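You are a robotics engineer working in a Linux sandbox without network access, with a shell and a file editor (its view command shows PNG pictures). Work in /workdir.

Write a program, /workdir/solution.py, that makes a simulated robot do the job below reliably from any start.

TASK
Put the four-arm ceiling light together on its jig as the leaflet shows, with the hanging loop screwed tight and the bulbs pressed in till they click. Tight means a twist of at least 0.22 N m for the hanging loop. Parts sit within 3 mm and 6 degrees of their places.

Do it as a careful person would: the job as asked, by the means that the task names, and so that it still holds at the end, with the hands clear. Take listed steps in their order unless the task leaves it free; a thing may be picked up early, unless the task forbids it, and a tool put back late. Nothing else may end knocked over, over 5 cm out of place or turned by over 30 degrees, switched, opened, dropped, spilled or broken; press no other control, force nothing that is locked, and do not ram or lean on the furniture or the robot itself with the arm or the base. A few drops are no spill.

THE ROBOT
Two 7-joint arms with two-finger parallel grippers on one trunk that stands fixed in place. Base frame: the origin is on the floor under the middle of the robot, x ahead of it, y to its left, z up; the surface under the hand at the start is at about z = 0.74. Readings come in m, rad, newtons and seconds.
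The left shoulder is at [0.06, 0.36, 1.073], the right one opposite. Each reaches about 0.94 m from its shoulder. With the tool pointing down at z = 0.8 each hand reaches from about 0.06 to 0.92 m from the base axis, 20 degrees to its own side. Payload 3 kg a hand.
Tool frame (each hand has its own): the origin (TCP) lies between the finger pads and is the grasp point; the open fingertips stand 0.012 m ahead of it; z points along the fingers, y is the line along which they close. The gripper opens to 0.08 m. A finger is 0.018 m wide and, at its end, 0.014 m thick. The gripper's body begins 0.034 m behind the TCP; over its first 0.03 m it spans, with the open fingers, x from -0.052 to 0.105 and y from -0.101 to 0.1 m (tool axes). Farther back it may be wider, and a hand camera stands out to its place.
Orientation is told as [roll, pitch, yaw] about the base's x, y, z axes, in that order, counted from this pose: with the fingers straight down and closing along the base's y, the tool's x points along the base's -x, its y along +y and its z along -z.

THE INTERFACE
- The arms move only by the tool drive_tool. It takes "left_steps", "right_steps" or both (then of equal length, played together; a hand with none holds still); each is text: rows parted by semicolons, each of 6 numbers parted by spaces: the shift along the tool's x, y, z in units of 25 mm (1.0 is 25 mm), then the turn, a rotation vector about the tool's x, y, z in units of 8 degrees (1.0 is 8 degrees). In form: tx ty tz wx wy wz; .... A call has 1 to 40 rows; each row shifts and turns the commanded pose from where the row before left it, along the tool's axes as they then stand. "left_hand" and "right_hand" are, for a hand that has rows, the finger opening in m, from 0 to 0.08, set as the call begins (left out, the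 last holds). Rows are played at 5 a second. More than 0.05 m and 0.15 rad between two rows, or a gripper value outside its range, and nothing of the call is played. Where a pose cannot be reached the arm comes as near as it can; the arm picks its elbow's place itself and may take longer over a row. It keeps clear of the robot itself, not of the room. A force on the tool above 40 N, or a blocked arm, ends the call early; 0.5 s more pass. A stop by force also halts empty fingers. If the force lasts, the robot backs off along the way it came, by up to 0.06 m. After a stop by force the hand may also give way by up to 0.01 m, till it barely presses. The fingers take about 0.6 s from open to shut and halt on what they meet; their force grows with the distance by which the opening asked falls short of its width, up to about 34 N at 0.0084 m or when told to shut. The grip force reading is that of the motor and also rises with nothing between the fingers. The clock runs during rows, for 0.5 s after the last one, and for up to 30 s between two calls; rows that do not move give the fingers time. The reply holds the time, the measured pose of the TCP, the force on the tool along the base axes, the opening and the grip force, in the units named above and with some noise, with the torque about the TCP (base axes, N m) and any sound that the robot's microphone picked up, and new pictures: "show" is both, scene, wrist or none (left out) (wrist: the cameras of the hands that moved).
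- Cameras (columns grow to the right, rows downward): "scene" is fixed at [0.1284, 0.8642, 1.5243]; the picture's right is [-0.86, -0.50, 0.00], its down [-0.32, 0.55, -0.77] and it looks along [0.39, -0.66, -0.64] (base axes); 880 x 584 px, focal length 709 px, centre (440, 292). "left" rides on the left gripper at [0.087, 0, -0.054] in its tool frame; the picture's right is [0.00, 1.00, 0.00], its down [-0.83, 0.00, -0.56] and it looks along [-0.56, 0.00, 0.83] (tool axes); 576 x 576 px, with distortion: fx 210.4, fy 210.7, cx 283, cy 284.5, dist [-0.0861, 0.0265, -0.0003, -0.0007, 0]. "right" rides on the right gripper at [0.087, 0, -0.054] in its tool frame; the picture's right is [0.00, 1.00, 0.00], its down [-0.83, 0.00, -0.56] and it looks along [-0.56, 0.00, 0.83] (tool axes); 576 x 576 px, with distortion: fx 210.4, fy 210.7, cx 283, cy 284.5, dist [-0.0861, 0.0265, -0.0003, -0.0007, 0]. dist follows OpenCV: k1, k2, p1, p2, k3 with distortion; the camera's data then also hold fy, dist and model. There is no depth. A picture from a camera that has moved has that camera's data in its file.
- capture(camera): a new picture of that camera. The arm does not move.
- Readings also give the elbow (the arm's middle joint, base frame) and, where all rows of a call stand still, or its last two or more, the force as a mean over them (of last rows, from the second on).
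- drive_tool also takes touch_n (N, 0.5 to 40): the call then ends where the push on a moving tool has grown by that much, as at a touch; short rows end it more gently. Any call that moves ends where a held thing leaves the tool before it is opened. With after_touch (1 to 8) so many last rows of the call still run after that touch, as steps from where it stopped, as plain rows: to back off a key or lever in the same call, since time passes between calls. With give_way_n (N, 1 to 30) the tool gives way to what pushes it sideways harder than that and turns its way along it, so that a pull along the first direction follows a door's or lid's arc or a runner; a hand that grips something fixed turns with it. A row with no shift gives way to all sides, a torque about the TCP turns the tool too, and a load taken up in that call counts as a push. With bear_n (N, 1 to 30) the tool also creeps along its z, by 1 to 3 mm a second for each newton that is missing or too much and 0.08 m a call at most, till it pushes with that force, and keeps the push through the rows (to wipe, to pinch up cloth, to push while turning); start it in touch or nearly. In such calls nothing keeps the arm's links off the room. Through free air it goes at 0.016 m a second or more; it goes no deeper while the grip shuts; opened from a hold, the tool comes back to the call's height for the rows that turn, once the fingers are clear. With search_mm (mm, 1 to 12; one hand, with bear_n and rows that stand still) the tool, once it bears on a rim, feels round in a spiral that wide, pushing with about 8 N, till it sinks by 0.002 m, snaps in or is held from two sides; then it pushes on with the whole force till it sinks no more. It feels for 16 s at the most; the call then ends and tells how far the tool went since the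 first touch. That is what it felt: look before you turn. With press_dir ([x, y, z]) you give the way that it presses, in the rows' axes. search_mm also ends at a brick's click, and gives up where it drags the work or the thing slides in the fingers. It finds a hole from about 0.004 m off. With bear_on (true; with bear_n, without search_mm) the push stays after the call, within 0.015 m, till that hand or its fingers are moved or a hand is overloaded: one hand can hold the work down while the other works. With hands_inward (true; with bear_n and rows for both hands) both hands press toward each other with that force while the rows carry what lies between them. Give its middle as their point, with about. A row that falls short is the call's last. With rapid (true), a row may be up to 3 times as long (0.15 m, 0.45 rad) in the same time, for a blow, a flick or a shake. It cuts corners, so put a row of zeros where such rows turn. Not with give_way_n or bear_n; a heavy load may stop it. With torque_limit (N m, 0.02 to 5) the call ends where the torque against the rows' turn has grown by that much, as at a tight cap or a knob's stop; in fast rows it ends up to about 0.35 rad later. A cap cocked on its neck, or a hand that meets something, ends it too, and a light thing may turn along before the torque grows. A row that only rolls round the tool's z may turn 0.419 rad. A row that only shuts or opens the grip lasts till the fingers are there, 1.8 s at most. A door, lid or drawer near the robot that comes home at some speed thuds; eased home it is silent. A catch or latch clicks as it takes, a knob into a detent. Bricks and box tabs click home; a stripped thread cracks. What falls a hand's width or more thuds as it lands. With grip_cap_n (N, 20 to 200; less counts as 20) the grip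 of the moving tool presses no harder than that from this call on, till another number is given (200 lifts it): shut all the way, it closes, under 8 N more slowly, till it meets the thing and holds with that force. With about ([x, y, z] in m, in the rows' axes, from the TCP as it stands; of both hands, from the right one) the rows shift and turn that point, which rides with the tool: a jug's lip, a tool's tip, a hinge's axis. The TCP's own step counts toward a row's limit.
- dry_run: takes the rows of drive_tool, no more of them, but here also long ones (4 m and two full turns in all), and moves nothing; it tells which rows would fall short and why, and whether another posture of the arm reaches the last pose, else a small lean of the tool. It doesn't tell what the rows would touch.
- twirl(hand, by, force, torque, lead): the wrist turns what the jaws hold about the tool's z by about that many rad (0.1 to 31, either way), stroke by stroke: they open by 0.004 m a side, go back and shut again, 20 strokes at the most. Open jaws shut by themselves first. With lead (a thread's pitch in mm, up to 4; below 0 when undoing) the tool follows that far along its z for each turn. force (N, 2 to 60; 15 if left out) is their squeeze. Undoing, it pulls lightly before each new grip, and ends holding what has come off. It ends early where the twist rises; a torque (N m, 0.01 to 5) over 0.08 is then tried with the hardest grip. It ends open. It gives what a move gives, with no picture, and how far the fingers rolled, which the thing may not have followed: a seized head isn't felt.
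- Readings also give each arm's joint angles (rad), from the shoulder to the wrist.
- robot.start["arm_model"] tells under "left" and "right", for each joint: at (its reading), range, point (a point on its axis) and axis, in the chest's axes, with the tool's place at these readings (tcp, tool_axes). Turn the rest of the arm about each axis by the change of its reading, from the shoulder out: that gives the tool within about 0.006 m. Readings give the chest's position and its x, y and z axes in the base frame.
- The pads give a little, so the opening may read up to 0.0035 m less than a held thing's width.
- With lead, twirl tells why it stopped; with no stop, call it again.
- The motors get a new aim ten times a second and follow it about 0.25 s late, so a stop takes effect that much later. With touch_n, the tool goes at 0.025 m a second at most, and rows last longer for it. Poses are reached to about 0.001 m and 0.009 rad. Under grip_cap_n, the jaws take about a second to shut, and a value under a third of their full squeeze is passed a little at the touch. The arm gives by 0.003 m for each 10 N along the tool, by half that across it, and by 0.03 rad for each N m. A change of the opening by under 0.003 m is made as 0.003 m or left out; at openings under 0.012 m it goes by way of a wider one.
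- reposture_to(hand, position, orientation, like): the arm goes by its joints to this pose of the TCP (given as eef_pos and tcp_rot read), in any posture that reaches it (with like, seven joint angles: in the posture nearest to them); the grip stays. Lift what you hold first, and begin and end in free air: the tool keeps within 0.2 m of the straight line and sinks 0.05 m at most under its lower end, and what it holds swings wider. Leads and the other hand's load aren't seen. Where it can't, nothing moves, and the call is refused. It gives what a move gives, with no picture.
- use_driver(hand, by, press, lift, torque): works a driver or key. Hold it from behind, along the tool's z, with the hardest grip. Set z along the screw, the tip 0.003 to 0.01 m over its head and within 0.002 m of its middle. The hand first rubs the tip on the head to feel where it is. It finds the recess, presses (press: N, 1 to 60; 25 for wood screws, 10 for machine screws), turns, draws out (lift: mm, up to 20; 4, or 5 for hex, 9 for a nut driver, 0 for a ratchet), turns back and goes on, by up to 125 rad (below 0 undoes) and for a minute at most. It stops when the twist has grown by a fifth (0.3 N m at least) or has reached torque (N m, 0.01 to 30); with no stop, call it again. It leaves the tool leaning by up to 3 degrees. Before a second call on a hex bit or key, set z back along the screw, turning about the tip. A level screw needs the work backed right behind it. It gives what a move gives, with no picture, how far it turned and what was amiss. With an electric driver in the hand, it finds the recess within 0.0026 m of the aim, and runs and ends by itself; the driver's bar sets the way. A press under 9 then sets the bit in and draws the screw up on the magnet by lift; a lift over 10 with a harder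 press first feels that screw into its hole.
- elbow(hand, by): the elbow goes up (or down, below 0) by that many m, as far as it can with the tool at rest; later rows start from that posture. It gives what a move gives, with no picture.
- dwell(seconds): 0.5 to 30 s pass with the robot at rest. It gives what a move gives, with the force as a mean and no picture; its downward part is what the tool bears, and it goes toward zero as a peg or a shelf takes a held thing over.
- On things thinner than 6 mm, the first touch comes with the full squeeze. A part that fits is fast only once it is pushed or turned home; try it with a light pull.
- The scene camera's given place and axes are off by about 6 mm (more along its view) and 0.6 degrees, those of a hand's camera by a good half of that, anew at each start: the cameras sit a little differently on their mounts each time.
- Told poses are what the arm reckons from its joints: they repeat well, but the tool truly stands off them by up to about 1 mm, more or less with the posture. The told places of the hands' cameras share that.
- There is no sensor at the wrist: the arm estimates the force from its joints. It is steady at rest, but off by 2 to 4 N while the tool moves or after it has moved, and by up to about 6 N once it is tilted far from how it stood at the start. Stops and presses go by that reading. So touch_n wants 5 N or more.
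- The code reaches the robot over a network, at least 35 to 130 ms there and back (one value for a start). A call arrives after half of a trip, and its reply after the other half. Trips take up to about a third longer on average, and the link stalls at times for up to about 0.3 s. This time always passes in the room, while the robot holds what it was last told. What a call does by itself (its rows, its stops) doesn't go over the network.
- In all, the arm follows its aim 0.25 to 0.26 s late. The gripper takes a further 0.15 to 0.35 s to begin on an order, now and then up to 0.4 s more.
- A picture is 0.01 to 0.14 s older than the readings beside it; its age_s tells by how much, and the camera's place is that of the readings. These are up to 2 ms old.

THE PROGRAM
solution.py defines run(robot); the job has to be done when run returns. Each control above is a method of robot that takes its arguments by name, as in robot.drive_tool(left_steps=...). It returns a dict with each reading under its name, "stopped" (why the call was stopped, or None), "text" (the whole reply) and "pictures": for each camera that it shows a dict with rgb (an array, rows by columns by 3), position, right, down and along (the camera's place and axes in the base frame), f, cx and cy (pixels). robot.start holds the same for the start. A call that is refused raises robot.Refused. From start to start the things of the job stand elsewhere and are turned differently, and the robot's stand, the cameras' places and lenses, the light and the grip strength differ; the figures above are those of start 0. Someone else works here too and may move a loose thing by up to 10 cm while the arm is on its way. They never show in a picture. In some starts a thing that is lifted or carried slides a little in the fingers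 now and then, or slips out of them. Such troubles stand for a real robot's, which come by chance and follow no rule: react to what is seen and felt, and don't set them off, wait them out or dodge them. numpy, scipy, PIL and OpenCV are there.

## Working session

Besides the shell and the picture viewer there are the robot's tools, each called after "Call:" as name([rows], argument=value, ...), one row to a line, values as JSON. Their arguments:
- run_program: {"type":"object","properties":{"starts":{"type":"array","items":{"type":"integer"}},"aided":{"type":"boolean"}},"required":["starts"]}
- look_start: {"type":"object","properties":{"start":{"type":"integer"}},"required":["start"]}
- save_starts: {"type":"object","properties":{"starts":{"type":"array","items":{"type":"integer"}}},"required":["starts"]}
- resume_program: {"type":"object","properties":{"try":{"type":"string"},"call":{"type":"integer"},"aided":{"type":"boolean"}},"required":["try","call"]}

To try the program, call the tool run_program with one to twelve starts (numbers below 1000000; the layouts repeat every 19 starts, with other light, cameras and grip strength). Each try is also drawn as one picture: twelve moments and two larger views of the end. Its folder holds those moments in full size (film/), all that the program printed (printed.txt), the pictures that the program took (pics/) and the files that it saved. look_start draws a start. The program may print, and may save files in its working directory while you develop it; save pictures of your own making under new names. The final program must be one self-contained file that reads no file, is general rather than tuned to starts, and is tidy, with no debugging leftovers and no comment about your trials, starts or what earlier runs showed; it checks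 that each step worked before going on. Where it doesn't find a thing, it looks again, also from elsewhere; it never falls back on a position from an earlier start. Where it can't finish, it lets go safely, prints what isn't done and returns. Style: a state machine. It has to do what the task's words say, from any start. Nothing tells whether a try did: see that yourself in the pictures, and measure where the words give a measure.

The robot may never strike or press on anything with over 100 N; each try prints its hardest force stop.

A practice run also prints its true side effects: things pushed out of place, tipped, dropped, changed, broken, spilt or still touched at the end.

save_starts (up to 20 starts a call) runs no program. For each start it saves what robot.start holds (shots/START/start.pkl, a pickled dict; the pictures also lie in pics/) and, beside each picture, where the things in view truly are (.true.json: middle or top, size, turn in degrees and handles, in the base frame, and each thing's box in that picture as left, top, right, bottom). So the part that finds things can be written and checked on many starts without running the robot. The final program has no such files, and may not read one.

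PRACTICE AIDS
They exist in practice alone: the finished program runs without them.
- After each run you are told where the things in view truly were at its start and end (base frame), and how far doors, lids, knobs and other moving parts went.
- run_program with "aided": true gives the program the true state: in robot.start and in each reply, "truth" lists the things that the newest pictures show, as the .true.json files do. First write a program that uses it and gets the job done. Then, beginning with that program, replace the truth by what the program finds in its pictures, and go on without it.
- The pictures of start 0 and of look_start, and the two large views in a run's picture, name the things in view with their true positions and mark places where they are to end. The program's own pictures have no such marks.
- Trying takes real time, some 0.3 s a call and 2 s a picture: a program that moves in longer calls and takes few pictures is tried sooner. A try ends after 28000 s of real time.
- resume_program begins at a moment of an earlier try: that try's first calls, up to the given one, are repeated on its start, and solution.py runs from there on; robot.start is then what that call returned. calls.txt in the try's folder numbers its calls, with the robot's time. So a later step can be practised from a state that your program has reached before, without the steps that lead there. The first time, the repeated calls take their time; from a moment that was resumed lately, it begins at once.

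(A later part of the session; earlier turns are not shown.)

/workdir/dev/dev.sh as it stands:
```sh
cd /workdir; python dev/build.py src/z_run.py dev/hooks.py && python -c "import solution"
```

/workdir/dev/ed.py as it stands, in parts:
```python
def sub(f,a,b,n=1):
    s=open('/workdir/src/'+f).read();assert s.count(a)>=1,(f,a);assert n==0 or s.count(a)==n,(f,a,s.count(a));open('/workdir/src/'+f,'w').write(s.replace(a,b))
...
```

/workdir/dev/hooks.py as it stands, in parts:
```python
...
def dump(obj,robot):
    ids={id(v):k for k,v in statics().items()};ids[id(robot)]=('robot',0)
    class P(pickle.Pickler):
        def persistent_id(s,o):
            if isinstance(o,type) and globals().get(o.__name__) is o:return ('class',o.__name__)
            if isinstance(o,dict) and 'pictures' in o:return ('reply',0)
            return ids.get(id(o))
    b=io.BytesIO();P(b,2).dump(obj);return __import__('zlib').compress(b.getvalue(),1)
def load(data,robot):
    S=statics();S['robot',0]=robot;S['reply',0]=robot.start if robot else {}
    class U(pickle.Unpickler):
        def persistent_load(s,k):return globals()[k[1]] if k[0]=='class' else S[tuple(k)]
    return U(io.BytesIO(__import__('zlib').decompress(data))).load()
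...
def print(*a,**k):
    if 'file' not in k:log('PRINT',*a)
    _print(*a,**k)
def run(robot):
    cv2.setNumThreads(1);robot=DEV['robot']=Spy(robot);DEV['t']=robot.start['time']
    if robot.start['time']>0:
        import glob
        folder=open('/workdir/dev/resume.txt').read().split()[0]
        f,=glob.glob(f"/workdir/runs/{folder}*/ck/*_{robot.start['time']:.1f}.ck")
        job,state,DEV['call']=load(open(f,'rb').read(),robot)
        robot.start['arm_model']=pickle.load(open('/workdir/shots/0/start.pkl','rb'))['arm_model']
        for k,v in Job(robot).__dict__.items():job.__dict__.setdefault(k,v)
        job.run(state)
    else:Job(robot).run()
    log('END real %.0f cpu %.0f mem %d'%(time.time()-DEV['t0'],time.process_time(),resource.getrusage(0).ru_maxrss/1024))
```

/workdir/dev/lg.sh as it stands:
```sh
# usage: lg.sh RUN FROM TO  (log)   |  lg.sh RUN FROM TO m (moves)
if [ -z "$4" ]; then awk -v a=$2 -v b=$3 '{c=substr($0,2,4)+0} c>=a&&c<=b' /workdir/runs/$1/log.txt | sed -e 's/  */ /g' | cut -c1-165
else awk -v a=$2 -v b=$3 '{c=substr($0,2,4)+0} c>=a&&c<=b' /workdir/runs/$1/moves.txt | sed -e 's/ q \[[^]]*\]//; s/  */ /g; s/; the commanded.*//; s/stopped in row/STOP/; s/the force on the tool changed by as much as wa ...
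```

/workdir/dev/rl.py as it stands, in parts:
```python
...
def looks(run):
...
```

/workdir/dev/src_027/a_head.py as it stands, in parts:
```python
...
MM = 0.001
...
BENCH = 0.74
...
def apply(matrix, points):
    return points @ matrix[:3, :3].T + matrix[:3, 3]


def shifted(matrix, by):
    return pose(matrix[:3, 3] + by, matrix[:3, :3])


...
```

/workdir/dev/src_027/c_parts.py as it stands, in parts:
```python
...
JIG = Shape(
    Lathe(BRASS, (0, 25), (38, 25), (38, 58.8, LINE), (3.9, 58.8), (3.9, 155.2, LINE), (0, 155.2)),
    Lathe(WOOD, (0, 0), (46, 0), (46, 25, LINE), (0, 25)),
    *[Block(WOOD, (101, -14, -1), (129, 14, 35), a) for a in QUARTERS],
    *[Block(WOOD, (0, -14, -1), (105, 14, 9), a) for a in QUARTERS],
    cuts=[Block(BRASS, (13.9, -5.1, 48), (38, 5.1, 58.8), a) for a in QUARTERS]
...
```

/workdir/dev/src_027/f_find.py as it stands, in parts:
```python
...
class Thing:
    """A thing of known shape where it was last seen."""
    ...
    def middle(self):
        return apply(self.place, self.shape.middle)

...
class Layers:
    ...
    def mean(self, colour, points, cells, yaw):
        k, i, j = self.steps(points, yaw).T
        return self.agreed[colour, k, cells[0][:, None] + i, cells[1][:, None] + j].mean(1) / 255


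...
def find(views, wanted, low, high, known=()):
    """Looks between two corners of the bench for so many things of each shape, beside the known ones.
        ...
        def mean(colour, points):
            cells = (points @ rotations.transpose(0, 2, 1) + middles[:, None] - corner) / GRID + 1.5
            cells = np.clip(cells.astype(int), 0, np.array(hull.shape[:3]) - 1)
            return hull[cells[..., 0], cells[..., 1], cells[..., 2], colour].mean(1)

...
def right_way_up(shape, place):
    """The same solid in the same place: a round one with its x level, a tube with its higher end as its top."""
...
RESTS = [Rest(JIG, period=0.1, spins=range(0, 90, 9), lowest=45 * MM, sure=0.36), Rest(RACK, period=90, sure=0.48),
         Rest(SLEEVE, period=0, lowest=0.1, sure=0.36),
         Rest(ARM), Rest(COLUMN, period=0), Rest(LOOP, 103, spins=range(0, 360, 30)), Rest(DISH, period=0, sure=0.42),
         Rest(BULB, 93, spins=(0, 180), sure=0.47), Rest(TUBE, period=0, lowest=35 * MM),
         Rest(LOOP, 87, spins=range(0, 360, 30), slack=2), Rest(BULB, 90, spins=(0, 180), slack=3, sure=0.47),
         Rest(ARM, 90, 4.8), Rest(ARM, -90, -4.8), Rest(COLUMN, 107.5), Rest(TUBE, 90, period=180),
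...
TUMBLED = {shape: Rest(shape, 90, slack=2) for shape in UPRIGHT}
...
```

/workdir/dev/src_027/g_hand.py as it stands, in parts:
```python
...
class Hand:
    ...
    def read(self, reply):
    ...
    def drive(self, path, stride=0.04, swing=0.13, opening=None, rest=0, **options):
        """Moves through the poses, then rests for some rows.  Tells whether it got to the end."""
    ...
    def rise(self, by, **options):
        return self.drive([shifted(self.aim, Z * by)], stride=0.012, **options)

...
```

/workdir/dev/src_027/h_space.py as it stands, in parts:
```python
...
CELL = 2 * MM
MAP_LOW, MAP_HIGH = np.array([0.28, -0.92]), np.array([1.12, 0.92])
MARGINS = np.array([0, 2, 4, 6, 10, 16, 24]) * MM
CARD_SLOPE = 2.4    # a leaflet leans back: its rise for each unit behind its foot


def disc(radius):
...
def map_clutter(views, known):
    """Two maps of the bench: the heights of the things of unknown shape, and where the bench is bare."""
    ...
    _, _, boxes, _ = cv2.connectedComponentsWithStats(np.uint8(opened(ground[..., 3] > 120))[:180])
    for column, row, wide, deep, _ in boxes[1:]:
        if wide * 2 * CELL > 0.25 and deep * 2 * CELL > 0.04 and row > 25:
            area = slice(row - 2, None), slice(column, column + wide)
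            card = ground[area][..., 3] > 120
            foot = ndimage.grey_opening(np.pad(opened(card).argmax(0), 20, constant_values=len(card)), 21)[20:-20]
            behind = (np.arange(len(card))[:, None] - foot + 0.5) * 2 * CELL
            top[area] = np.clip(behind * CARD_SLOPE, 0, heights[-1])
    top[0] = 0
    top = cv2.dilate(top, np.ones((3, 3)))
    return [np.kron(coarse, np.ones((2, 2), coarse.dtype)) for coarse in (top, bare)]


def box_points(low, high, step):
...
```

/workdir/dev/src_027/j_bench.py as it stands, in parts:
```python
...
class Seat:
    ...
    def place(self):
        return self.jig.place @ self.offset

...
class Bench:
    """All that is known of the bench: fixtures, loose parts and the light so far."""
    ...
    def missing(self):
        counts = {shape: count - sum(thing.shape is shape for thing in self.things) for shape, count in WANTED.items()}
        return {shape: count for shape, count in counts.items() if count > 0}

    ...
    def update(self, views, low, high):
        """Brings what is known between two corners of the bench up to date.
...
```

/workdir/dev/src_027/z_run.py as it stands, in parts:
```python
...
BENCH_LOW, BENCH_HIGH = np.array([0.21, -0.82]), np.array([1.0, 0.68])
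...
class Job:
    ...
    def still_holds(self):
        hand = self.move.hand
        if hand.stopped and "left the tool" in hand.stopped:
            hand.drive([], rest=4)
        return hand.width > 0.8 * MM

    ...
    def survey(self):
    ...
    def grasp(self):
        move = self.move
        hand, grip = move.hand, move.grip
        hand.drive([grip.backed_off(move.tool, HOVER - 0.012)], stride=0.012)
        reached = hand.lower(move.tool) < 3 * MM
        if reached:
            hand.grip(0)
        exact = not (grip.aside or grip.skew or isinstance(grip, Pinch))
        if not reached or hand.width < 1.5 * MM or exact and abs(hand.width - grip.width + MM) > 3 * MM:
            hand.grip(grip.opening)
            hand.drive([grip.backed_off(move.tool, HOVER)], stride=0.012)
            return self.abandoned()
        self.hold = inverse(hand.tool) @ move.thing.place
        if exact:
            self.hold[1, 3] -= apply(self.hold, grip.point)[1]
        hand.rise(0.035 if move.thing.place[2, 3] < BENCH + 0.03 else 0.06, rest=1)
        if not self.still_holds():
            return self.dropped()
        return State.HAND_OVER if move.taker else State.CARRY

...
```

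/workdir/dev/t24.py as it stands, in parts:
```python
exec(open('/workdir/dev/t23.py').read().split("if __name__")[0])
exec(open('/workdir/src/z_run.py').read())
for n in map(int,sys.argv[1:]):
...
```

View /workdir/dev/a.png

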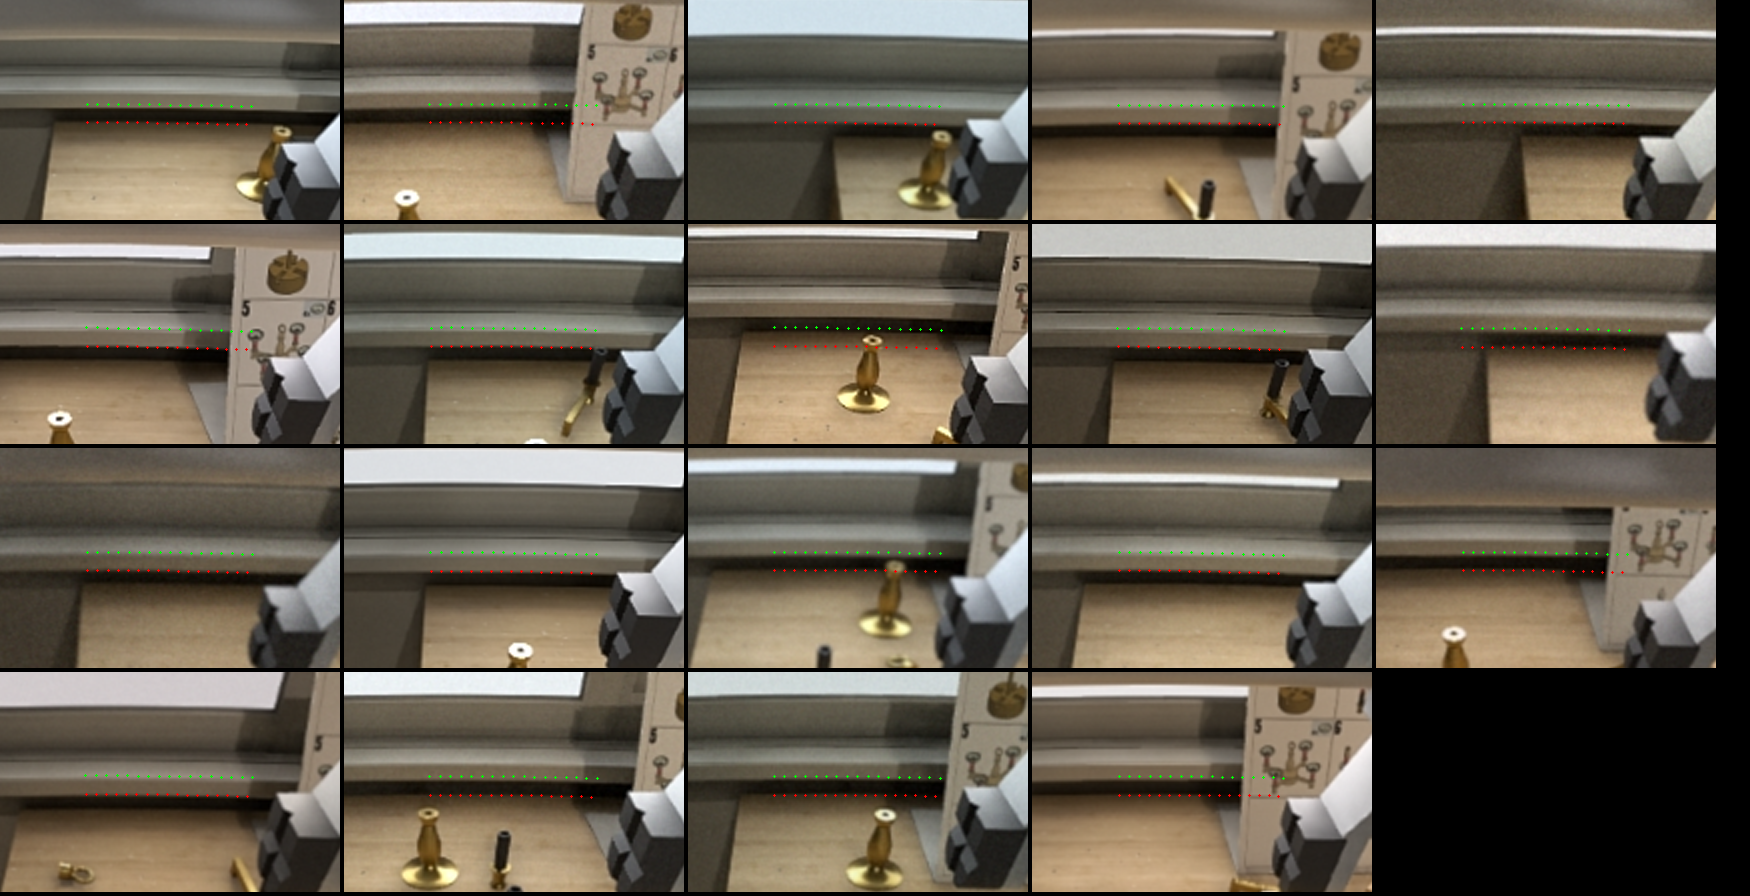

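```bash
cd /workdir; python - <<'E'
exec(open('/workdir/dev/ed.py').read())
sub('h_space.py',"CARD_SLOPE = 2.4    # a leaflet leans back: its rise for each unit behind its foot\n",
"CARD_SLOPE = 2.4    # a leaflet leans back: its rise for each unit behind its foot\nSILL = 0.985        # from this far ahead on, the window sill may overhang the bench\n")
sub('h_space.py',"    top[0] = 0\n    top = cv2.dilate(top, np.ones((3, 3)))\n",
"""    top[0] = 0
    top = cv2.dilate(top, np.ones((3, 3)))
    ahead = MAP_LOW[0] + np.arange(len(top)) * 2 * CELL
    top = np.maximum(top, np.float32(np.interp(ahead, [SILL + 0.06, SILL + 0.08], [0.075, 0.3]) * (ahead > SILL))[:, None])
""")
sub('z_run.py',"""        hand.rise(0.035 if move.thing.place[2, 3] < BENCH + 0.03 else 0.06, rest=1)
""","""        under_sill = apply(move.thing.place, move.thing.shape.points)[:, 0].max() + 0.015 - SILL
        if under_sill > 0:
            hand.drive([shifted(hand.aim, Z * 6 * MM - X * out) for out in (0, under_sill)], stride=0.012)
        if self.still_holds():
            hand.rise(0.035 if move.thing.place[2, 3] < BENCH + 0.03 else 0.06, rest=1)
""")
E
cat dev/t23.py; cat dev/both.sh; cat dev/t24.py
```

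```text
exec(open('/workdir/dev/env.py').read())
cv2.setNumThreads(1)
class Fake:
    def __init__(s,st):s.start=st
def world(n):
    st=pickle.load(open(f'/workdir/shots/{n}/start.pkl','rb')) if os.path.exists(f'/workdir/shots/{n}/start.pkl') else survey(n)[0]
    hands=[Hand(Fake(st),s) for s in SIDES]
    known=[Thing(RESTS[k],P) for k,P in pickle.load(open(f'/workdir/dev/found{n}.pkl','rb'))]
    b=Bench(known[0]);b.things=known;b.clutter,b.bare=pickle.load(open(f'/workdir/dev/clutter{n}.pkl','rb'));return hands,b
def tell(m):
    g=m.grip;plain=m.cost<3
    return f"{NAMES[m.thing.shape][-4:]}{'' if m.seat else '>'}"+('' if plain else f":{m.hand.side[0]}{g.pitch/DEG:.0f}a{g.point[2]*1e3:.0f}"+(f"k{g.skew/DEG:.0f}" if g.skew else '')+(f"s{g.aside*1e3:.0f}" if g.aside else '')+(f"t{g.tips*1e3:.0f}" if g.tips!=.002 else '')+(f"g{(g.opening-g.width)*500:.0f}" if g.opening-g.width<.01 else '')+f":{m.cost:.1f}")
if __name__=='__main__':
  for n in map(int,sys.argv[1:]):
    hands,b=world(n);t0=time.process_time();out=[]
    for k in range(40):
        if not b.open_seats():break
        m=b.clearing_move(hands) or b.fitting_move(hands)
        if not m.thing:
            sh=b.open_seats()[0].shape;out.append('STUCK '+NAMES[sh]+str([(t.middle*1e3).round() for t in b.loose(sh)]))
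            for s,t in zip(b.open_seats(sh),b.loose(sh)):s.part=t;t.place=s.place
            continue
        out.append(tell(m));m.thing.place=m.goal
        if m.seat:m.seat.part=m.thing
        else:m.thing.set_aside+=1
    print(n,'cpu',round(time.process_time()-t0),len(out),*out,flush=True)
export OPENBLAS_NUM_THREADS=1; python $1 1 2 3 4 5 6 7 8 9 > /tmp/a.txt 2>&1 & python $1 10 11 12 13 14 15 16 17 18 19 >/tmp/b.txt 2>&1; wait; cat /tmp/a.txt /tmp/b.txt
exec(open('/workdir/dev/t23.py').read().split("if __name__")[0])
exec(open('/workdir/src/z_run.py').read())
for n in map(int,sys.argv[1:]):
    hands,b=world(n);out=[];ex=[];hs=[];hs0=[];t0=time.process_time();tr=0
    for k in range(40):
        if not b.open_seats():break
        m=b.clearing_move(hands) or b.fitting_move(hands)
        if not m.thing:out.append('STUCK');break
        ter=b.terrain(m.thing);hold=m.hold
        near=np.vstack([finger_points(round(m.grip.width,3)),apply(hold,m.thing.shape.points[::2])])
        st=shifted(m.tool,Z*.035);end=shifted(m.goal@inverse(hold),Z*(ENTRY[m.thing.shape]+.018 if m.seat else .03))
        t1=time.process_time()
        p=ROUTE(m.hand.chain,st,end,ter,near,b.jig.middle) if 'ROUTE' in globals() else route(m.hand.chain,st,end,ter,near)
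        if p is None:out.append('NOROUTE')
        else:
            q=lowered(m.hand.chain,p,ter,near);tr+=time.process_time()-t1
            for path,H in ((p,hs0),(q,hs)):
                P=np.array(stepped([st,*path],.022,.13))[:20];H.append(np.mean(carried(P,near)[...,2].min(1)-BENCH))
            r=np.array([apart(apply(T@hold,m.thing.shape.middle),b.jig.middle) for T in P])
            if m.seat and m.thing.shape is not ARM:ex.append((m.thing.shape in (COLUMN,LOOP),np.sum(r<.105)/20))
            Q=np.array(stepped([st,*q],.008,.05));room=ter.room(carried(Q,near))[12:-12];body=crowding(Q,ter)[12:-12]
            if len(room) and (room.min()<.006 or body.max()>1):out.append(f'TIGHT{room.min()*1e3:.0f}/{body.max():.1f}')
        out.append(tell(m));m.thing.place=m.goal
        if m.seat:m.seat.part=m.thing
        else:m.thing.set_aside+=1
    ex=np.array(ex)
    print(n,'cpu',round(time.process_time()-t0),round(tr),'h %.0f->%.0f'%(np.mean(hs0)*1e3,np.mean(hs)*1e3),'exp %.2f %.2f'%(ex[ex[:,0]==1,1].mean(),ex[ex[:,0]==0,1].mean()),*[o for o in out if len(o)>5 or o=='STUCK'],flush=True)
```

```bash
cd /workdir; cat > dev/u8.py <<'E'
exec(open('/workdir/dev/env.py').read())
exec(open('/workdir/src/z_run.py').read())
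cv2.setNumThreads(1)
for n in map(int,sys.argv[1:]):
    st,vs,T=survey(n);views=vs['left']+vs['right'];t0=time.process_time()
    jigs,_=find(views,{JIG:1},BENCH_LOW,BENCH_HIGH);b=Bench(*jigs);b.update(views,BENCH_LOW,BENCH_HIGH)
    old=[Thing(RESTS[k],P) for k,P in pickle.load(open(f'/workdir/dev/found{n}.pkl','rb'))]
    d=[min(np.linalg.norm(o.middle-t.middle) for o in old if o.shape is t.shape)*1e3 for t in b.things]
    cl=map_clutter(views,b.things);pickle.dump(cl,open(f'/workdir/dev/clutter{n}.pkl','wb'))
    rows=np.flatnonzero(cl[1].mean(1)>.15)
    print(n,'jig',(b.jig.middle[:2]*1e3).round(),'missing',len(b.missing()),'maxd %.1f'%max(d),'min score %.2f'%min(t.score-t.rest.sure for t in b.things),'bare x',MAP_LOW[0]+rows[[0,-1]]*CELL,'cpu %.0f'%(time.process_time()-t0),flush=True)
E
sh dev/both.sh dev/u8.py; sh dev/both.sh dev/t24.py
```

```text
1 jig [700.  29.] missing 0 maxd 0.1 min score 0.15 bare x [0.28 1.07] cpu 19
2 jig [699. 130.] missing 0 maxd 0.1 min score 0.17 bare x [0.28 1.12] cpu 22
3 jig [ 650. -120.] missing 1 maxd 0.1 min score 0.12 bare x [0.28 1.1 ] cpu 27
4 jig [651. 130.] missing 0 maxd 0.1 min score 0.06 bare x [0.28 1.03] cpu 24
5 jig [ 652. -121.] missing 1 maxd 0.1 min score 0.17 bare x [0.28 1.01] cpu 33
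6 jig [651. 181.] missing 0 maxd 0.2 min score 0.05 bare x [0.28 1.02] cpu 25
7 jig [651. -20.] missing 0 maxd 0.1 min score 0.19 bare x [0.28 1.12] cpu 27
8 jig [750.  31.] missing 0 maxd 0.2 min score 0.15 bare x [0.31 1.12] cpu 25
9 jig [650. -20.] missing 0 maxd 0.1 min score 0.10 bare x [0.28 1.12] cpu 27
10 jig [700. -71.] missing 0 maxd 0.4 min score 0.08 bare x [0.28 1.12] cpu 27
11 jig [651. -20.] missing 0 maxd 0.2 min score 0.01 bare x [0.28 1.03] cpu 39
12 jig [650. -19.] missing 0 maxd 0.0 min score 0.19 bare x [0.28 1.03] cpu 28
13 jig [701.  80.] missing 0 maxd 0.3 min score 0.04 bare x [0.28 1.08] cpu 26
14 jig [651.  30.] missing 0 maxd 0.1 min score 0.08 bare x [0.28 1.12] cpu 30
15 jig [700. 131.] missing 0 maxd 0.5 min score 0.02 bare x [0.28 1.11] cpu 25
16 jig [650.  80.] missing 0 maxd 0.2 min score 0.11 bare x [0.28 1.03] cpu 27
17 jig [700. 130.] missing 0 maxd 0.1 min score 0.17 bare x [0.28 1.11] cpu 25
18 jig [701.  31.] missing 0 maxd 0.3 min score 0.15 bare x [0.28 1.08] cpu 32
19 jig [700. 130.] missing 0 maxd 0.2 min score 0.16 bare x [0.28 1.12] cpu 26
Still running in the background as job /tmp/bash_jobs.1000/7c7eeedc2301 (pid 7354).
```

```bash
cd /workdir; sleep 120; cat /tmp/bash_jobs.1000/7c7eeedc2301/rc; cat /tmp/a.txt /tmp/b.txt
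```

```text
0
1 cpu 38 16 h 121->68 exp 0.00 0.01 TIGHT24/1.1 bulb>:r45a28k-25:4.2
2 cpu 33 15 h 125->60 exp 0.00 0.00 dish>:l0a0s26t10:5.2 bulb>:r0a3:3.2 bulb>:r35a28k25:3.2 bulb>:r35a29k100s7g4:9.2
3 cpu 38 17 h 120->64 exp 0.00 0.00 TIGHT2/1.1 bulb:r35a29:3.0
4 cpu 31 15 h 128->69 exp 0.00 0.00 loop>:l45a24k90t1g3:8.8
5 cpu 32 13 h 131->77 exp 0.00 0.06 bulb>:r0a28k-25:3.7
6 cpu 23 11 h 124->63 exp 0.00 0.00 loop>:l-20a4t10:14.0
7 cpu 38 17 h 130->70 exp 0.00 0.03 dish>:r12a0s26t10:4.7 TIGHT6/1.1 bulb>:r35a28k25:3.4
8 cpu 43 16 h 108->57 exp 0.00 0.02 dish>:r12a0s-26t10:4.1 bulb>:r20a28k-25:3.6
9 cpu 26 12 h 128->72 exp 0.50 0.01 bulb>:l0a28k-25:3.3
10 cpu 37 17 h 125->72 exp 0.00 0.03 bulb>:r0a29k90:4.6 dish>:r45a17:4.5
11 cpu 39 16 h 131->73 exp 0.03 0.04 dish>:r20a17g3:4.1 loop>:l-20a4k-25t10:6.7 TIGHT0/0.1 bulb>:r20a29k90:4.2
12 cpu 30 13 h 130->69 exp 0.00 0.00 dish>:l0a17:3.6 bulb:r45a29:3.0
13 cpu 29 12 h 116->63 exp 0.00 0.00 TIGHT16/1.1 dish:r35a17:11.7 bulb>:r20a29k90:3.7
14 cpu 35 17 h 134->73 exp 0.00 0.00 loop>:l0a32t1g3:6.0 tube>:r-20a47:3.4 TIGHT10/2.0 bulb>:r20a29k100:6.4
15 cpu 25 10 h 120->62 exp 0.07 0.01 dish>:l0a0s26t10:5.2 bulb>:l35a29k100:7.6 bulb>:r-20a29:3.3
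16 cpu 19 9 h 124->73 exp 0.00 0.03 bulb>:l35a29:3.1 bulb>:r20a3:3.9
17 cpu 29 12 h 119->69 exp 0.00 0.08 dish:r45a17:3.3 tube:r45a34:3.8
18 cpu 26 12 h 131->73 exp 0.00 0.08 dish:r45a17:3.3 bulb>:r20a28k25:3.0 bulb>:r20a28k-25:3.2
19 cpu 36 16 h 121->57 exp 0.10 0.04 bulb>:r0a29k90:3.6 bulb>:r20a29k100:6.1
```

```bash
cd /workdir; python - <<'E'
s=open('dev/hooks.py').read()
s=s.replace("        job.run(state)\n    else","        job.bench.__dict__.setdefault('hints',[])\n        for t in job.bench.things:\n            if t.rest in TUMBLED.values():t.place=right_way_up(t.shape,t.place)\n        job.run(state)\n    else")
open('dev/hooks.py','w').write(s)
E
echo 026_start15 > dev/resume.txt; ls runs/026_start15/ck | sort -n | sed -n 20,40p | tr '\n' ' '; sed -n 135,138p runs/026_start15/calls.txt | cut -c1-150; sh dev/dev.sh
```

```text
121_478.5.ck 122_483.9.ck 128_492.4.ck 130_503.7.ck 136_525.9.ck 138_545.9.ck 142_554.4.ck 144_565.7.ck 150_574.2.ck 157_619.9.ck 161_627.8.ck 163_639.3.ck 169_647.7.ck 171_658.7.ck 175_666.8.ck 177_677.2.ck 183_685.5.ck 185_696.6.ck 189_704.8.ck 190_707.1.ck 196_715.5.ck 135 524.9 s drive_tool
136 525.9 s drive_tool
137 544.9 s drive_tool
138 545.9 s drive_tool
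2541 lines
```

Call:
resume_program(try="026_start15", call=136, aided=true)

```text
start 15: the program ran to its end; ended at 2388 s after 630 calls; force stops 0; side effects: none; picture: runs/028_start15/film.png
truly, at the start (base frame, m): light arm middle [0.663, 0.366, 0.777], turned -23.0 degrees; glass dish middle [0.598, 0.115, 0.747], turned -149.0 degrees; candle tube middle [0.644, -0.003, 0.76], turned -65.0 degrees; light arm middle [0.492, 0.397, 0.777], turned 58.0 degrees; glass dish middle [0.736, -0.143, 0.747], turned -79.0 degrees; candle tube middle [0.49, 0.058, 0.76], turned 32.0 degrees; light arm middle [0.525, 0.574, 0.777], turned -3.0 degrees; glass dish middle [0.798, 0.099, 0.747], turned -176.0 degrees; candle tube middle [0.852, -0.177, 0.76], turned 108.0 degrees; light arm middle [0.79, 0.339, 0.777], turned -61.0 degrees; glass dish middle [0.542, -0.067, 0.747], turned -177.0 degrees; candle tube middle [0.566, -0.242, 0.76], turned -178.0 degrees; brass column middle [0.767, 0.545, 0.783], turned 89.0 degrees; candle bulb middle [0.772, 0.007, 0.752], turned -163.0 degrees; candle bulb middle [0.874, -0.361, 0.752], turned 113.0 degrees; candle bulb middle [0.496, -0.163, 0.752], turned -135.0 degrees
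truly, at the end (base frame, m): light arm middle [0.75, 0.08, 0.812], turned -45.0 degrees; glass dish middle [0.62, 0.214, 0.811], turned 135.0 degrees; candle tube middle [0.782, 0.049, 0.829], turned -119.0 degrees; light arm middle [0.651, 0.181, 0.812], turned 133.0 degrees; glass dish middle [0.782, 0.048, 0.811], turned -54.0 degrees; candle tube middle [0.618, 0.049, 0.829], turned -133.0 degrees; light arm middle [0.75, 0.18, 0.812], turned 45.0 degrees; glass dish middle [0.617, 0.05, 0.811], turned 93.0 degrees; candle tube middle [0.622, 0.213, 0.829], turned 46.0 degrees; light arm middle [0.649, 0.081, 0.812], turned -136.0 degrees; glass dish middle [0.782, 0.21, 0.811], turned -27.0 degrees; candle tube middle [0.781, 0.211, 0.829], turned -119.0 degrees; brass column middle [0.7, 0.131, 0.841], turned 66.0 degrees; candle bulb middle [0.618, 0.05, 0.868], turned -75.0 degrees; candle bulb middle [0.781, 0.211, 0.868], turned 90.0 degrees; candle bulb middle [0.621, 0.213, 0.868], turned 45.0 degrees
The light is put together.
```

```bash
cd /workdir; python dev/sum.py 028; grep -n "HAND_OVER" runs/028_start15/log.txt; grep MOVE runs/028_start15/log.txt | grep DISH | cut -c1-200
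```

```text
== 028_start15 31 moves 11 aside 4 snaps [ 766   2388] END real 1301 cpu 104 mem 179
   > left BULB [771 7.3 752] cost 7.9 along 29 skew 100 pitch 35 yaw -136 -> ASIDE [425 -34 753]
     157 appro support BULB [812 -64 752] None ERR [ 41 -71 0.2] tilt 93/94
   > left ARM [491 397 777] cost 0.8 along 66 pitch 20 yaw 0 -> SEAT [618 211 775 ]
     288 inser ! [': [0.0019, 0.0019, -0.0011]']
   > left COLUMN [767 544 782] cost 0.3 along 79 pitch 0 yaw -150 -> SEAT [700 130 799 ]
     350 inser seat sup 0.41 moved [-0.1 -0.2 0. ] [0. 0. 0.1] [700 130 799 ]
     357 relea seat sup 0.41 moved [-0.1 -0.4 0.1] [0. 0. 0.1] [700 130 799]
   > left DISH [ 360 -279 747] cost 0.4 along 17 pitch 0 yaw -180 -> SEAT [618 49 804 ]
     478 choos CHOOSE
   > left DISH [ 360 -280 747] cost 0.4 along 17 pitch 0 yaw 15 -> SEAT [618 49 804 ]
     481 appro support DISH [ 360 -280 747] 0.05 ERR [ 33 -79 0. ] tilt 0.0/0
     481 searc SEARCH
     488 searc found DISH [ 327 -200 747] 0.6 ERR [0.2 0.1 0. ] tilt 0.0/0
   > left DISH [ 638 -159 746] cost 7.9 PINCH [0. 0. 6.] z [-0.03, 0.08, -1.0] -> ASIDE [480 220 740] 1.00 right
     522 appro support TUBE [659 -61 760] None ERR [-0.9 0.1 0.5] tilt 0.0/0
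     532 hand_ hold True sup 0.36 moved [-0.7 0.7 -1.6] [-0.3 1.7 0. ] ERR [-0.8 0.9 1. ] tilt 88/84
419:[ 526   1639] HAND_OVER
[ 136    526]   MOVE right DISH [774.   50.5 782.2] cost 1.6 along 17 aside 0 skew 0 pitch 20 open 71 yaw -195 -> ASIDE [480. 180. 740.] cpu 1.6
[ 169    641]   MOVE left DISH [541.8 -67.1 747.1] cost 1.1 along 17 aside 0 skew 0 pitch 0 open 71 yaw -135 -> ASIDE [ 460. -280.  740.] cpu 3.3
[ 183    681]   MOVE left DISH [ 640.9 -160.   747.1] cost 1.2 along 17 aside 0 skew 0 pitch 0 open 71 yaw -135 -> ASIDE [ 360. -280.  740.] cpu 2.7
[ 229    831]   MOVE right DISH [646.5  -1.5 746.6] cost 15.9 PINCH [0. 0. 6.] z [-0.03, 0.06, -1.0] -> ASIDE [ 640.  -160.   754.3] -1.00 None cpu 1.0
[ 452   1418]   MOVE left DISH [ 460.1 -280.5  747.1] cost 0.4 along 17 aside 0 skew 0 pitch 0 open 71 yaw -15 -> SEAT [781.4 211.6 804. ] cpu 0.7
[ 470   1468]   MOVE left DISH [ 360.8 -279.6  747.1] cost 0.4 along 17 aside 0 skew 0 pitch 0 open 71 yaw -180 -> SEAT [618.8  49.  804. ] cpu 0.6
[ 478   1492]   MOVE left DISH [ 360.1 -280.5  747.1] cost 0.4 along 17 aside 0 skew 0 pitch 0 open 71 yaw 15 -> SEAT [618.8  49.  804. ] cpu 0.5
[ 488   1531]   MOVE left DISH [480.8 180.4 747.1] cost 0.5 along 17 aside 0 skew 0 pitch 20 open 71 yaw -30 -> SEAT [618.8  49.  804. ] cpu 0.5
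[ 503   1573]   MOVE left DISH [ 327.2 -200.9  747.1] cost 0.6 along 17 aside 0 skew 0 pitch 0 open 71 yaw -165 -> SEAT [781.4  49.  804. ] cpu 0.5
[ 520   1622]   MOVE left DISH [ 638.1 -159.3  746.5] cost 7.9 PINCH [0. 0. 6.] z [-0.03, 0.08, -1.0] -> ASIDE [480. 220. 740.] 1.00 right cpu 0.6
[ 549   1740]   MOVE right DISH [479.3 219.8 747.1] cost 0.5 along 17 aside 0 skew 0 pitch -20 open 71 yaw -210 -> SEAT [618.8 211.7 804. ] cpu 0.6
```

```bash
cd /workdir; sh dev/lg.sh 028_start15 526 549 m | cut -c1-200; sed -n 415,440p runs/028_start15/log.txt | cut -c1-170; sh dev/lg.sh 028_start15 282 294 m | cut -c1-200; awk -F'[][]' '$2+0>=282 && $2+0<=296' runs/028_start15/log.txt | cut -c1-170
```

```text
[ 526 1638.8] l 4 {} -> [ 638.7 -159.2 793.6] [ 3.9 -2.8 30. ] F [ 1.9 -0.6 0.6] T [0.14, 0.07, 0.02] w 53.3 
[ 527 1649.2] l 40 {} -> [611. 67.4 899.8] [ 1. -1.6 67.9] F [ 1.6 -1.9 -0.4] T [0.29, 0.27, -0.02] w 53.3 
[ 528 1657.6] l 39 {} -> [ 500.2 199.3 1101.4] [ 0. -0.1 89.8] F [ 3. -0.9 -1.5] T [0.05, 0.43, 0.08] w 53.3 
[ 529 1666.8] r 40 {'right_hand': 0.08} -> [ 480.7 -387.7 1125.3] [ -0.4 0.3 -57. ] F [0.9 0.8 0.1] T [-0.13, 0.15, 0.11] w 80.0 
[ 530 1672.0] r 23 {'right_hand': 0.08} -> [ 499.5 -200.3 1099.9] [ 0. -0.2 -89.6] F [-1.3 0.4 0. ] T [-0.01, -0.05, 0.17] w 80.0 
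[ 531 1676.5] l 19 {} -> [ 500.9 -0.9 1100.6] [-89.8 45.1 0.2] F [3.3 3.3 0.4] T [0.31, 0.45, -0.77] w 53.2 
[ 532 1677.5] l 2 {'show': 'wrist'} -> [ 500.6 -1. 1100.6] [-89.8 45.1 0.2] F [ 3.9 4. -0.1] T [0.38, 0.46, -0.76] w 53.2 
[ 533 1681.1] r 15 {} -> [ 498.5 -63.5 1100.5] [-88.7 44.6 179.7] F [0.3 1.2 1.4] T [-0.8, 0.04, 0.56] w 80.0 
[ 534 1683.9] r 11 {'touch_n': 7} -> [ 499. -23. 1100.2] [-88.5 44.7 179.9] F [-0.6 0.3 -0.1] T [-0.76, -0.06, 0.55] w 80.0 
[ 535 1685.8] r 1 {'right_hand': 0.0} -> [ 499.8 -23.3 1100.2] [-88.2 44.7 180. ] F [0.5 0. 0.3] T [-0.84, -0.07, 0.53] w 55.6 
[ 536 1688.0] l 1 {'left_hand': 0.08} -> [ 499.3 -0.9 1102.3] [-90. 45.1 -0.1] F [2.9 2.1 1.1] T [0.5, 0.34, -0.78] w 80.0 
[ 537 1692.1] l 17 {} -> [ 499.8 200.9 1100.2] [ 0. -0.1 90.1] F [ 1. -0.5 0.5] T [0.06, 0.13, 0.04] w 80.0 
[ 538 1696.1] r 17 {} -> [ 499.5 -200.5 1100. ] [ -0.1 0. -89.9] F [0.5 1.1 0.9] T [-0.17, 0.1, 0.2] w 55.4 
[ 539 1705.0] l 40 {} -> [ 420.9 500.1 1138. ] [ 0. 0.1 32.9] F [ 0.2 -1. -1.9] T [0.08, -0.01, 0.12] w 80.0 
[ 540 1710.2] l 23 {} -> [ 299.7 600.1 1149.6] [-0.2 -0.2 0.1] F [ 1.3 -1.6 -0.4] T [0.28, 0.01, 0.05] w 80.0 
[ 541 1712.9] repos l 1 {'hand': 'left', 'position': [0.2997, 0.6001, 1.1496], 'like': [-0.7894, -0.7033, 0.0, 2.5132, 0.0058, 1.3317, -0.7889], 'orientation': [-0.004, -0.004, 0.002]} -> [ 299.7 600.
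[ 542 1723.5] r 40 {} -> [554. -18. 854.3] [ -0.3 0. -51.2] F [0.6 0.3 1.5] T [-0.11, 0.16, 0.08] w 55.4 
[ 543 1731.3] r 36 {} -> [477.1 220.3 786.8] [-0.1 0. 0. ] F [ 0.8 0.2 -1.3] T [0.01, 0.15, 0.2] w 55.4 
[ 544 1732.3] r 2 {'show': 'wrist'} -> [477.1 220.2 786.9] [-0.1 0. 0. ] F [ 0.9 0.2 -1.4] T [0.0, 0.16, 0.21] w 55.4 
[ 545 1733.2] r 1 {} -> [480.5 219.6 787.4] [-0.8 6.3 0.4] F [-1.2 1.2 0.6] T [-0.05, -0.08, 0.13] w 55.4 
[ 546 1736.3] r 13 {'touch_n': 5} -> [481.6 219.6 756.2] [-0.8 6.3 0.4] F [-0.5 1.7 2. ] T [-0.21, -0.01, 0.16] w 55.4 ["STOP 12 (right hand): touch
[ 547 1737.5] r 1 {'right_hand': 0.0714} -> [481.6 219.6 756.2] [-0.8 6.3 0.4] F [-0.2 1.8 2.1] T [-0.21, 0.04, 0.17] w 71.5 
[ 548 1739.3] r 6 {} -> [481.7 219.8 825.4] [-0.8 6.2 0.5] F [1.7 1.1 2.3] T [-0.07, 0.26, 0.09] w 71.5 
[ 549 1740.3] r 2 {'show': 'wrist'} -> [481.7 219.9 825.4] [-0.8 6.3 0.4] F [1.6 1.2 2.5] T [-0.08, 0.25, 0.09] w 71.5 
[ 522   1630]     support TUBE [659.1 -61.9 760.6] None ERR [-0.9  0.1  0.5] tilt 0.0/0
[ 522   1630] GRASP
[ 524   1636]     lower gap 1.0 xy [0.  0.2] F [ 2.6 -2.4  0. ] 
[ 525   1637]     grip w 53.3
[ 526   1639] HAND_OVER
[ 532   1678]     settle [ 0.6 -1.   0.6] [0.1 0.1 0.1]
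[ 532   1678]     hold True sup 0.36 moved [-0.7  0.7 -1.6] [-0.3  1.7  0. ] ERR [-0.8  0.9  1. ] tilt 88.9/84
[ 535   1686]     grip w 55.6
[ 538   1696] CARRY
[ 543   1731] SET_DOWN
[ 544   1732]     settle [-2.9  0.2 -0.1] [-0.1  0.   0. ]
[ 544   1732]     hold True sup 0.57 moved [-0.4  0.4 -0.7] [-0.9 -6.   0. ] ERR [ 0.7  0.4 -0.5] tilt 6.1/6
[ 546   1736]     lower gap 3.9 xy [ 0.2 -0.3] F [-0.5  1.7  2. ] stop
[ 549   1740]     settle [ 0.3  0.  -0.9] [0.1 0.3 0.4]
[ 549   1740]     support DISH [479.3 219.8 747.1] 0.63 ERR [-0.7 -0.2  0. ] tilt 0.0/0
[ 549   1740] CHOOSE
[ 549   1740]   MOVE right DISH [479.3 219.8 747.1] cost 0.5 along 17 aside 0 skew 0 pitch -20 open 71 yaw -210 -> SEAT [618.8 211.7 804. ] cpu 0.6
[ 549   1740] APPROACH
[ 551   1749]     settle [ 0.2 -0.2  0.8] [ 0.1  0.1 -0.1]
[ 551   1749]     support DISH [478.6 219.2 747.1] 0.49 ERR [-1.4 -0.8  0. ] tilt 0.0/0
[ 551   1749] GRASP
[ 553   1754]     lower gap 0.8 xy [-0.8 -0.2] F [-0.5  2.   1.8] 
[ 554   1756]     grip w 55.4
[ 555   1757] CARRY
[ 557   1768] INSERT
[ 558   1769]     settle [-0.4  0.6  0.5] [ 0.2 -0.1  0.2]
[ 282 988.9] l 2 {} -> [617.9 212.3 884. ] [ 0.2 19.8 77.1] F [ 2.1 -1.8 -0.2] T [0.28, 0.41, -0.08] w 16.8 
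[ 283 989.9] l 2 {'show': 'wrist'} -> [617.9 212.2 884.3] [ 0.2 19.7 77.1] F [ 2.1 -1.7 -0.3] T [0.26, 0.4, -0.08] w 16.8 
[ 284 992.8] l 8 {'touch_n': 7} -> [618.8 212. 870.9] [-0.5 19. 76.3] F [ 2.3 0.1 -0.5] T [0.22, 0.21, 0.01] w 16.8 
[ 285 993.8] l 2 {'show': 'wrist'} -> [618.8 212. 871.1] [-0.5 19. 76.3] F [ 2.3 0.1 -0.5] T [0.22, 0.22, 0.01] w 16.8 
[ 286 996.0] l 4 {'touch_n': 7} -> [618.9 211.9 869.2] [ 0. 19.4 76.5] F [ 3.3 0.7 -1.5] T [0.01, 0.34, -0.1] w 16.8 
[ 287 997.2] l 12 {'touch_n': 7} -> [619.3 211.2 863.1] [ 0. 19.3 76.5] F [ 0.7 1.2 -1.3] T [0.06, 0.33, 0.05] w 16.8 ["STOP 3 (left hand): touch
[ 288 1015.6] l 2 {'bear_n': 8, 'search_mm': 4, 'press_dir': [-0.3307, 0.0, 0.9438]} -> [621. 213.7 840.3] [-0.4 19.2 75.6] F [ 0.4 -0.5 6.2] T [0.28, 0.48, 0.02] w 16.8 ['the left tool went since the
[ 289 1017.2] l 5 {'touch_n': 10} -> [621.1 213.8 840.1] [-0.1 19.5 76.5] F [-8.8 6.4 16.1] T [0.24, 0.21, -0.11] w 16.8 
[ 290 1019.3] l 1 {'left_hand': 0.0309} -> [621. 213.7 840.1] [ 0. 19.6 76.7] F [1.3 0.1 0.6] T [0.09, 0.16, 0.03] w 30.8 
[ 291 1020.7] l 4 {} -> [621.9 211.3 878. ] [ 0. 19.5 76.7] F [ 2.6 -0.2 -2.5] T [0.16, 0.38, -0.02] w 30.8 
[ 292 1021.7] l 2 {'show': 'wrist'} -> [621.9 211.3 878.1] [ 0. 19.5 76.7] F [ 2.9 -0.7 -2.4] T [0.19, 0.4, -0.01] w 30.8 
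[ 293 1031.7] l 40 {'left_hand': 0.0309} -> [804.1 294.1 875.9] [ -1.7 0.2 -10.6] F [ 1.6 -0.7 -1.9] T [0.13, 0.07, 0.16] w 30.8 
[ 294 1032.8] l 3 {'left_hand': 0.0309} -> [811.3 301.2 875.5] [ -0.2 0. -14.9] F [ 3.5 -1.7 -1.2] T [0.23, 0.55, 0.07] w 30.8 
[ 282    989] INSERT
[ 283    990]     settle [-1.   0.   0.8] [ 0.2  0.  -0.3]
[ 283    990]     hold True sup 0.63 moved [ 0.5  1.  -0.5] [-0.1  0.7 -0.8] ERR [-0.7  0.4  0.9] tilt 0.7/0 dyaw 0.4
[ 283    990]     seat sup 0.63 moved [-0.5 -0.  -0.1] [ 0.  0. -0.] [618.2 211.6 774.9]
[ 284    993]     lower gap -0.8 xy [0.  0.5] F [ 2.3  0.1 -0.5] 
[ 285    994]     settle [ 0.   0.5 -0.6] [ 0.1 -0.3 -0.1]
[ 285    994]     hold True sup 0.64 moved [-0.3 -0.5 -0.1] [ 0.3 -0.4  0.1] ERR [-0.5  0.2  0.8] tilt 0.8/1 dyaw -0.1
[ 285    994]     seat sup 0.64 moved [-0.3  0.  -0.1] [ 0.  0. -0.] [618.5 211.7 774.9]
[ 286    996]     lower gap 0.4 xy [-0.1  0.1] F [ 3.3  0.7 -1.5] 
[ 287    997]     lower gap 26.3 xy [ 0.3 -0.6] F [ 0.7  1.2 -1.3] stop
[ 288   1016]    ! ['the left tool went since the first touch: [0.0019, 0.0019, -0.0011]']
[ 289   1017]     lower gap 3.3 xy [0.1 0.1] F [-8.8  6.4 16.1] 
[ 289   1017] RELEASE
[ 292   1022]     settle [ 0.9 -2.4 -3.7] [ 0.1 -0.1  0.1]
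[ 292   1022]     seat sup 0.63 moved [-0.4  0.1 -0.1] [ 0.  0. -0.] [618.4 211.8 774.9]
[ 292   1022]     support ARM [650.1 181.1 814.6] 0.67 ERR [-1.   0.1  2.6] tilt 1.0/0 dyaw 0.9
[ 292   1022] CHOOSE
[ 292   1022]   MOVE left ARM [789.8 338.4 777.5] cost 0.5 along 66 aside 0 skew 0 pitch 0 open 31 yaw -15 -> SEAT [618.8  49.  775. ] cpu 0.4
[ 292   1022] APPROACH
[ 295   1034]     settle [ 0.2  1.1 -0.3] [-0.2  0.1  0.1]
[ 295   1034]     support ARM [789.9 338.7 777.5] 0.73 ERR [-0.  -0.3  0.5] tilt 0.0/0 dyaw 0.2
[ 295   1034] GRASP
```

```bash
cd /workdir; cat > dev/acc.py <<'E'
import sys,glob,pickle,numpy as np,math
np.set_printoptions(precision=1,suppress=True,linewidth=200)
def final(d):
    f=open(d+'/looks.pkl','rb');T={};
    while True:
        try:r=pickle.load(f)
        except EOFError:break
        if r['truth']:last=r
        T[r['call']]=r['truth']
    out=[]
    for c in sorted(T)[-5:]:
        for t in T[c]:
            out=[o for o in out if not(o['name']==t['name'] and np.linalg.norm(np.subtract(o['centre'],t['centre']))<.02)]+[t]
    return out
for a in sys.argv[1:]:
  for d in sorted(glob.glob(f'/workdir/runs/{a}*')):
    try:T=final(d)
    except Exception as e:continue
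    arms=[t for t in T if 'arm' in t['name'] and t['centre'][2]>.8];col=[t for t in T if 'column' in t['name'] and t['centre'][2]>.8]
    if len(arms)<4 or not col:continue
    hub=np.array(col[0]['centre'][:2]);ang=[math.atan2(*(np.array(t['centre'][:2])-hub)[::-1]) for t in arms]
    yaw=np.angle(np.mean(np.exp(4j*np.array(ang))))/4
    S=np.array([hub+.115*np.array([math.cos(yaw+k*math.pi/2),math.sin(yaw+k*math.pi/2)]) for k in range(4)])
    s=d.split('/')[-1]
    for k in ('dish','tube','bulb'):
        P=[t for t in T if k in t['name'] and t['centre'][2]>.8]
        s+=f"  {k} {np.array([np.linalg.norm(S-t['centre'][:2],axis=1).min()*1e3 for t in P])} tilt {max([t['tilt'] for t in P]+[0])}"
    print(s)
E
python dev/acc.py 024 025 026 027 028; grep -c search_mm runs/02[4-8]*/moves.txt | tr '\n' ' '
```

```text
024_start0  dish [1.2 1.2 1.9 1.7] tilt 0  tube [0.3 1.6 1.3 1.3] tilt 0  bulb [0.7 1.  1. ] tilt 0
024_start1  dish [1.5 1.7 1.2 1.2] tilt 0  tube [1.2 1.5 0.5 1.5] tilt 0  bulb [2.2 0.5 0.5] tilt 0
025_start10  dish [1.6 1.1 1.3 1. ] tilt 0  tube [1.9 1.  1.7 0.3] tilt 0  bulb [1.  0.3 0.7] tilt 0
025_start2  dish [1.5 0.5 0.5 1.2] tilt 0  tube [0.5 1.  0.5 0.5] tilt 0  bulb [0.5 0.5 0.5] tilt 0
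025_start3  dish [1.6 2.  1.7 1.1] tilt 0  tube [1.1 0.3 0.7 0.7] tilt 0  bulb [0.7 1.  1.3] tilt 0
025_start5  dish [1.  1.2 1.  1.9] tilt 0  tube [0.5 1.  1.9 1.2] tilt 0  bulb [1.2 0.5 1.2] tilt 0
025_start6  dish [1.  1.2 2.  0.7] tilt 0  tube [1.1 1.2 0.3 0.3] tilt 0  bulb [0.7 0.7 1. ] tilt 0
025_start8  dish [2.3 1.5 1.7 1.8] tilt 0  tube [2.4 1.5 1.8 0.8] tilt 0  bulb [1.4 0.8 0.8] tilt 0
025_start9  dish [1.2 0.5 0.5 1.5] tilt 0  tube [1.2 0.5 1.2 1.2] tilt 0  bulb [0.5] tilt 0
026_start12  dish [0.5 1.2 1.2 1.2] tilt 0  tube [1.2 1.2 0.5 1.2] tilt 0  bulb [0.5 0.5 0.5] tilt 0
026_start15  dish [1.  1.2 0.7] tilt 0  tube [] tilt 0  bulb [] tilt 0
026_start16  dish [1.7 1.7 1.5 1.9] tilt 0  tube [1.  1.7 1.9 1.5] tilt 0  bulb [0.5 1.5] tilt 0
026_start17  dish [1.2 1.2 1.2 1.7] tilt 0  tube [0.5 1.  1.2 1.5] tilt 0  bulb [0.5 0.5 1.2] tilt 0
026_start18  dish [1.6 0.3 0.7 2. ] tilt 0  tube [0.3 1.6 1.2 0.7] tilt 0  bulb [0.7 1.  0.3] tilt 0
027_start25  dish [0.7 1.5 0.7 1.5] tilt 0  tube [0.4 0.4 0.7 1.5] tilt 0  bulb [0.7 0.4 0.4] tilt 0
027_start28  dish [0.7 1.6 1.3 1.2] tilt 0  tube [1.2 1.3 0.3 1.6] tilt 0  bulb [0.7 1.  1. ] tilt 0
027_start30  dish [0.5 0.5 1.2 1. ] tilt 0  tube [1.2 0.5 1.9 1. ] tilt 0  bulb [1.2 0.5 0.5] tilt 0
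027_start32  dish [1.2 0.5 1.8 1.9] tilt 0  tube [1.5 0.5 0.5 1.2] tilt 0  bulb [1.  0.5 0.5] tilt 0
027_start33  dish [2.3 1.3 0.7 1.1] tilt 0  tube [1.3 1.  1.3 1.9] tilt 0  bulb [0.7 1.  1.3] tilt 0
027_start34  dish [1.2 2.2 1.  0.5] tilt 0  tube [0.5 0.5 1.2 1.7] tilt 0  bulb [1.2 0.5 1. ] tilt 0
028_start15  dish [1.  1.7 1.  1.5] tilt 0  tube [1.5 1.5 2.5 1.2] tilt 0  bulb [0.5 1.2 1.5] tilt 0
runs/024_start0/moves.txt:1 runs/024_start1/moves.txt:5 runs/025_start10/moves.txt:1 runs/025_start2/moves.txt:2 runs/025_start3/moves.txt:1 runs/025_start4/moves.txt:0 runs/025_start5/moves.txt:3 runs/025_start6/moves.txt:3 runs/025_start7/moves.txt:0 runs/025_start8/moves.txt:2 runs/025_start9/moves.txt:1 runs/026_start11/moves.txt:0 runs/026_start12/moves.txt:2 runs/026_start13/moves.txt:0 runs/026_start14/moves.txt:0 runs/026_start15/moves.txt:0 runs/026_start16/moves.txt:1 runs/026_start17/moves.txt:0 runs/026_start18/moves.txt:1 runs/026_start9/moves.txt:0 runs/027_start25/moves.txt:2 runs/027_start28/moves.txt:0 runs/027_start30/moves.txt:2 runs/027_start32/moves.txt:0 runs/027_start33/moves.txt:1 runs/027_start34/moves.txt:0 runs/028_start15/moves.txt:1 
```

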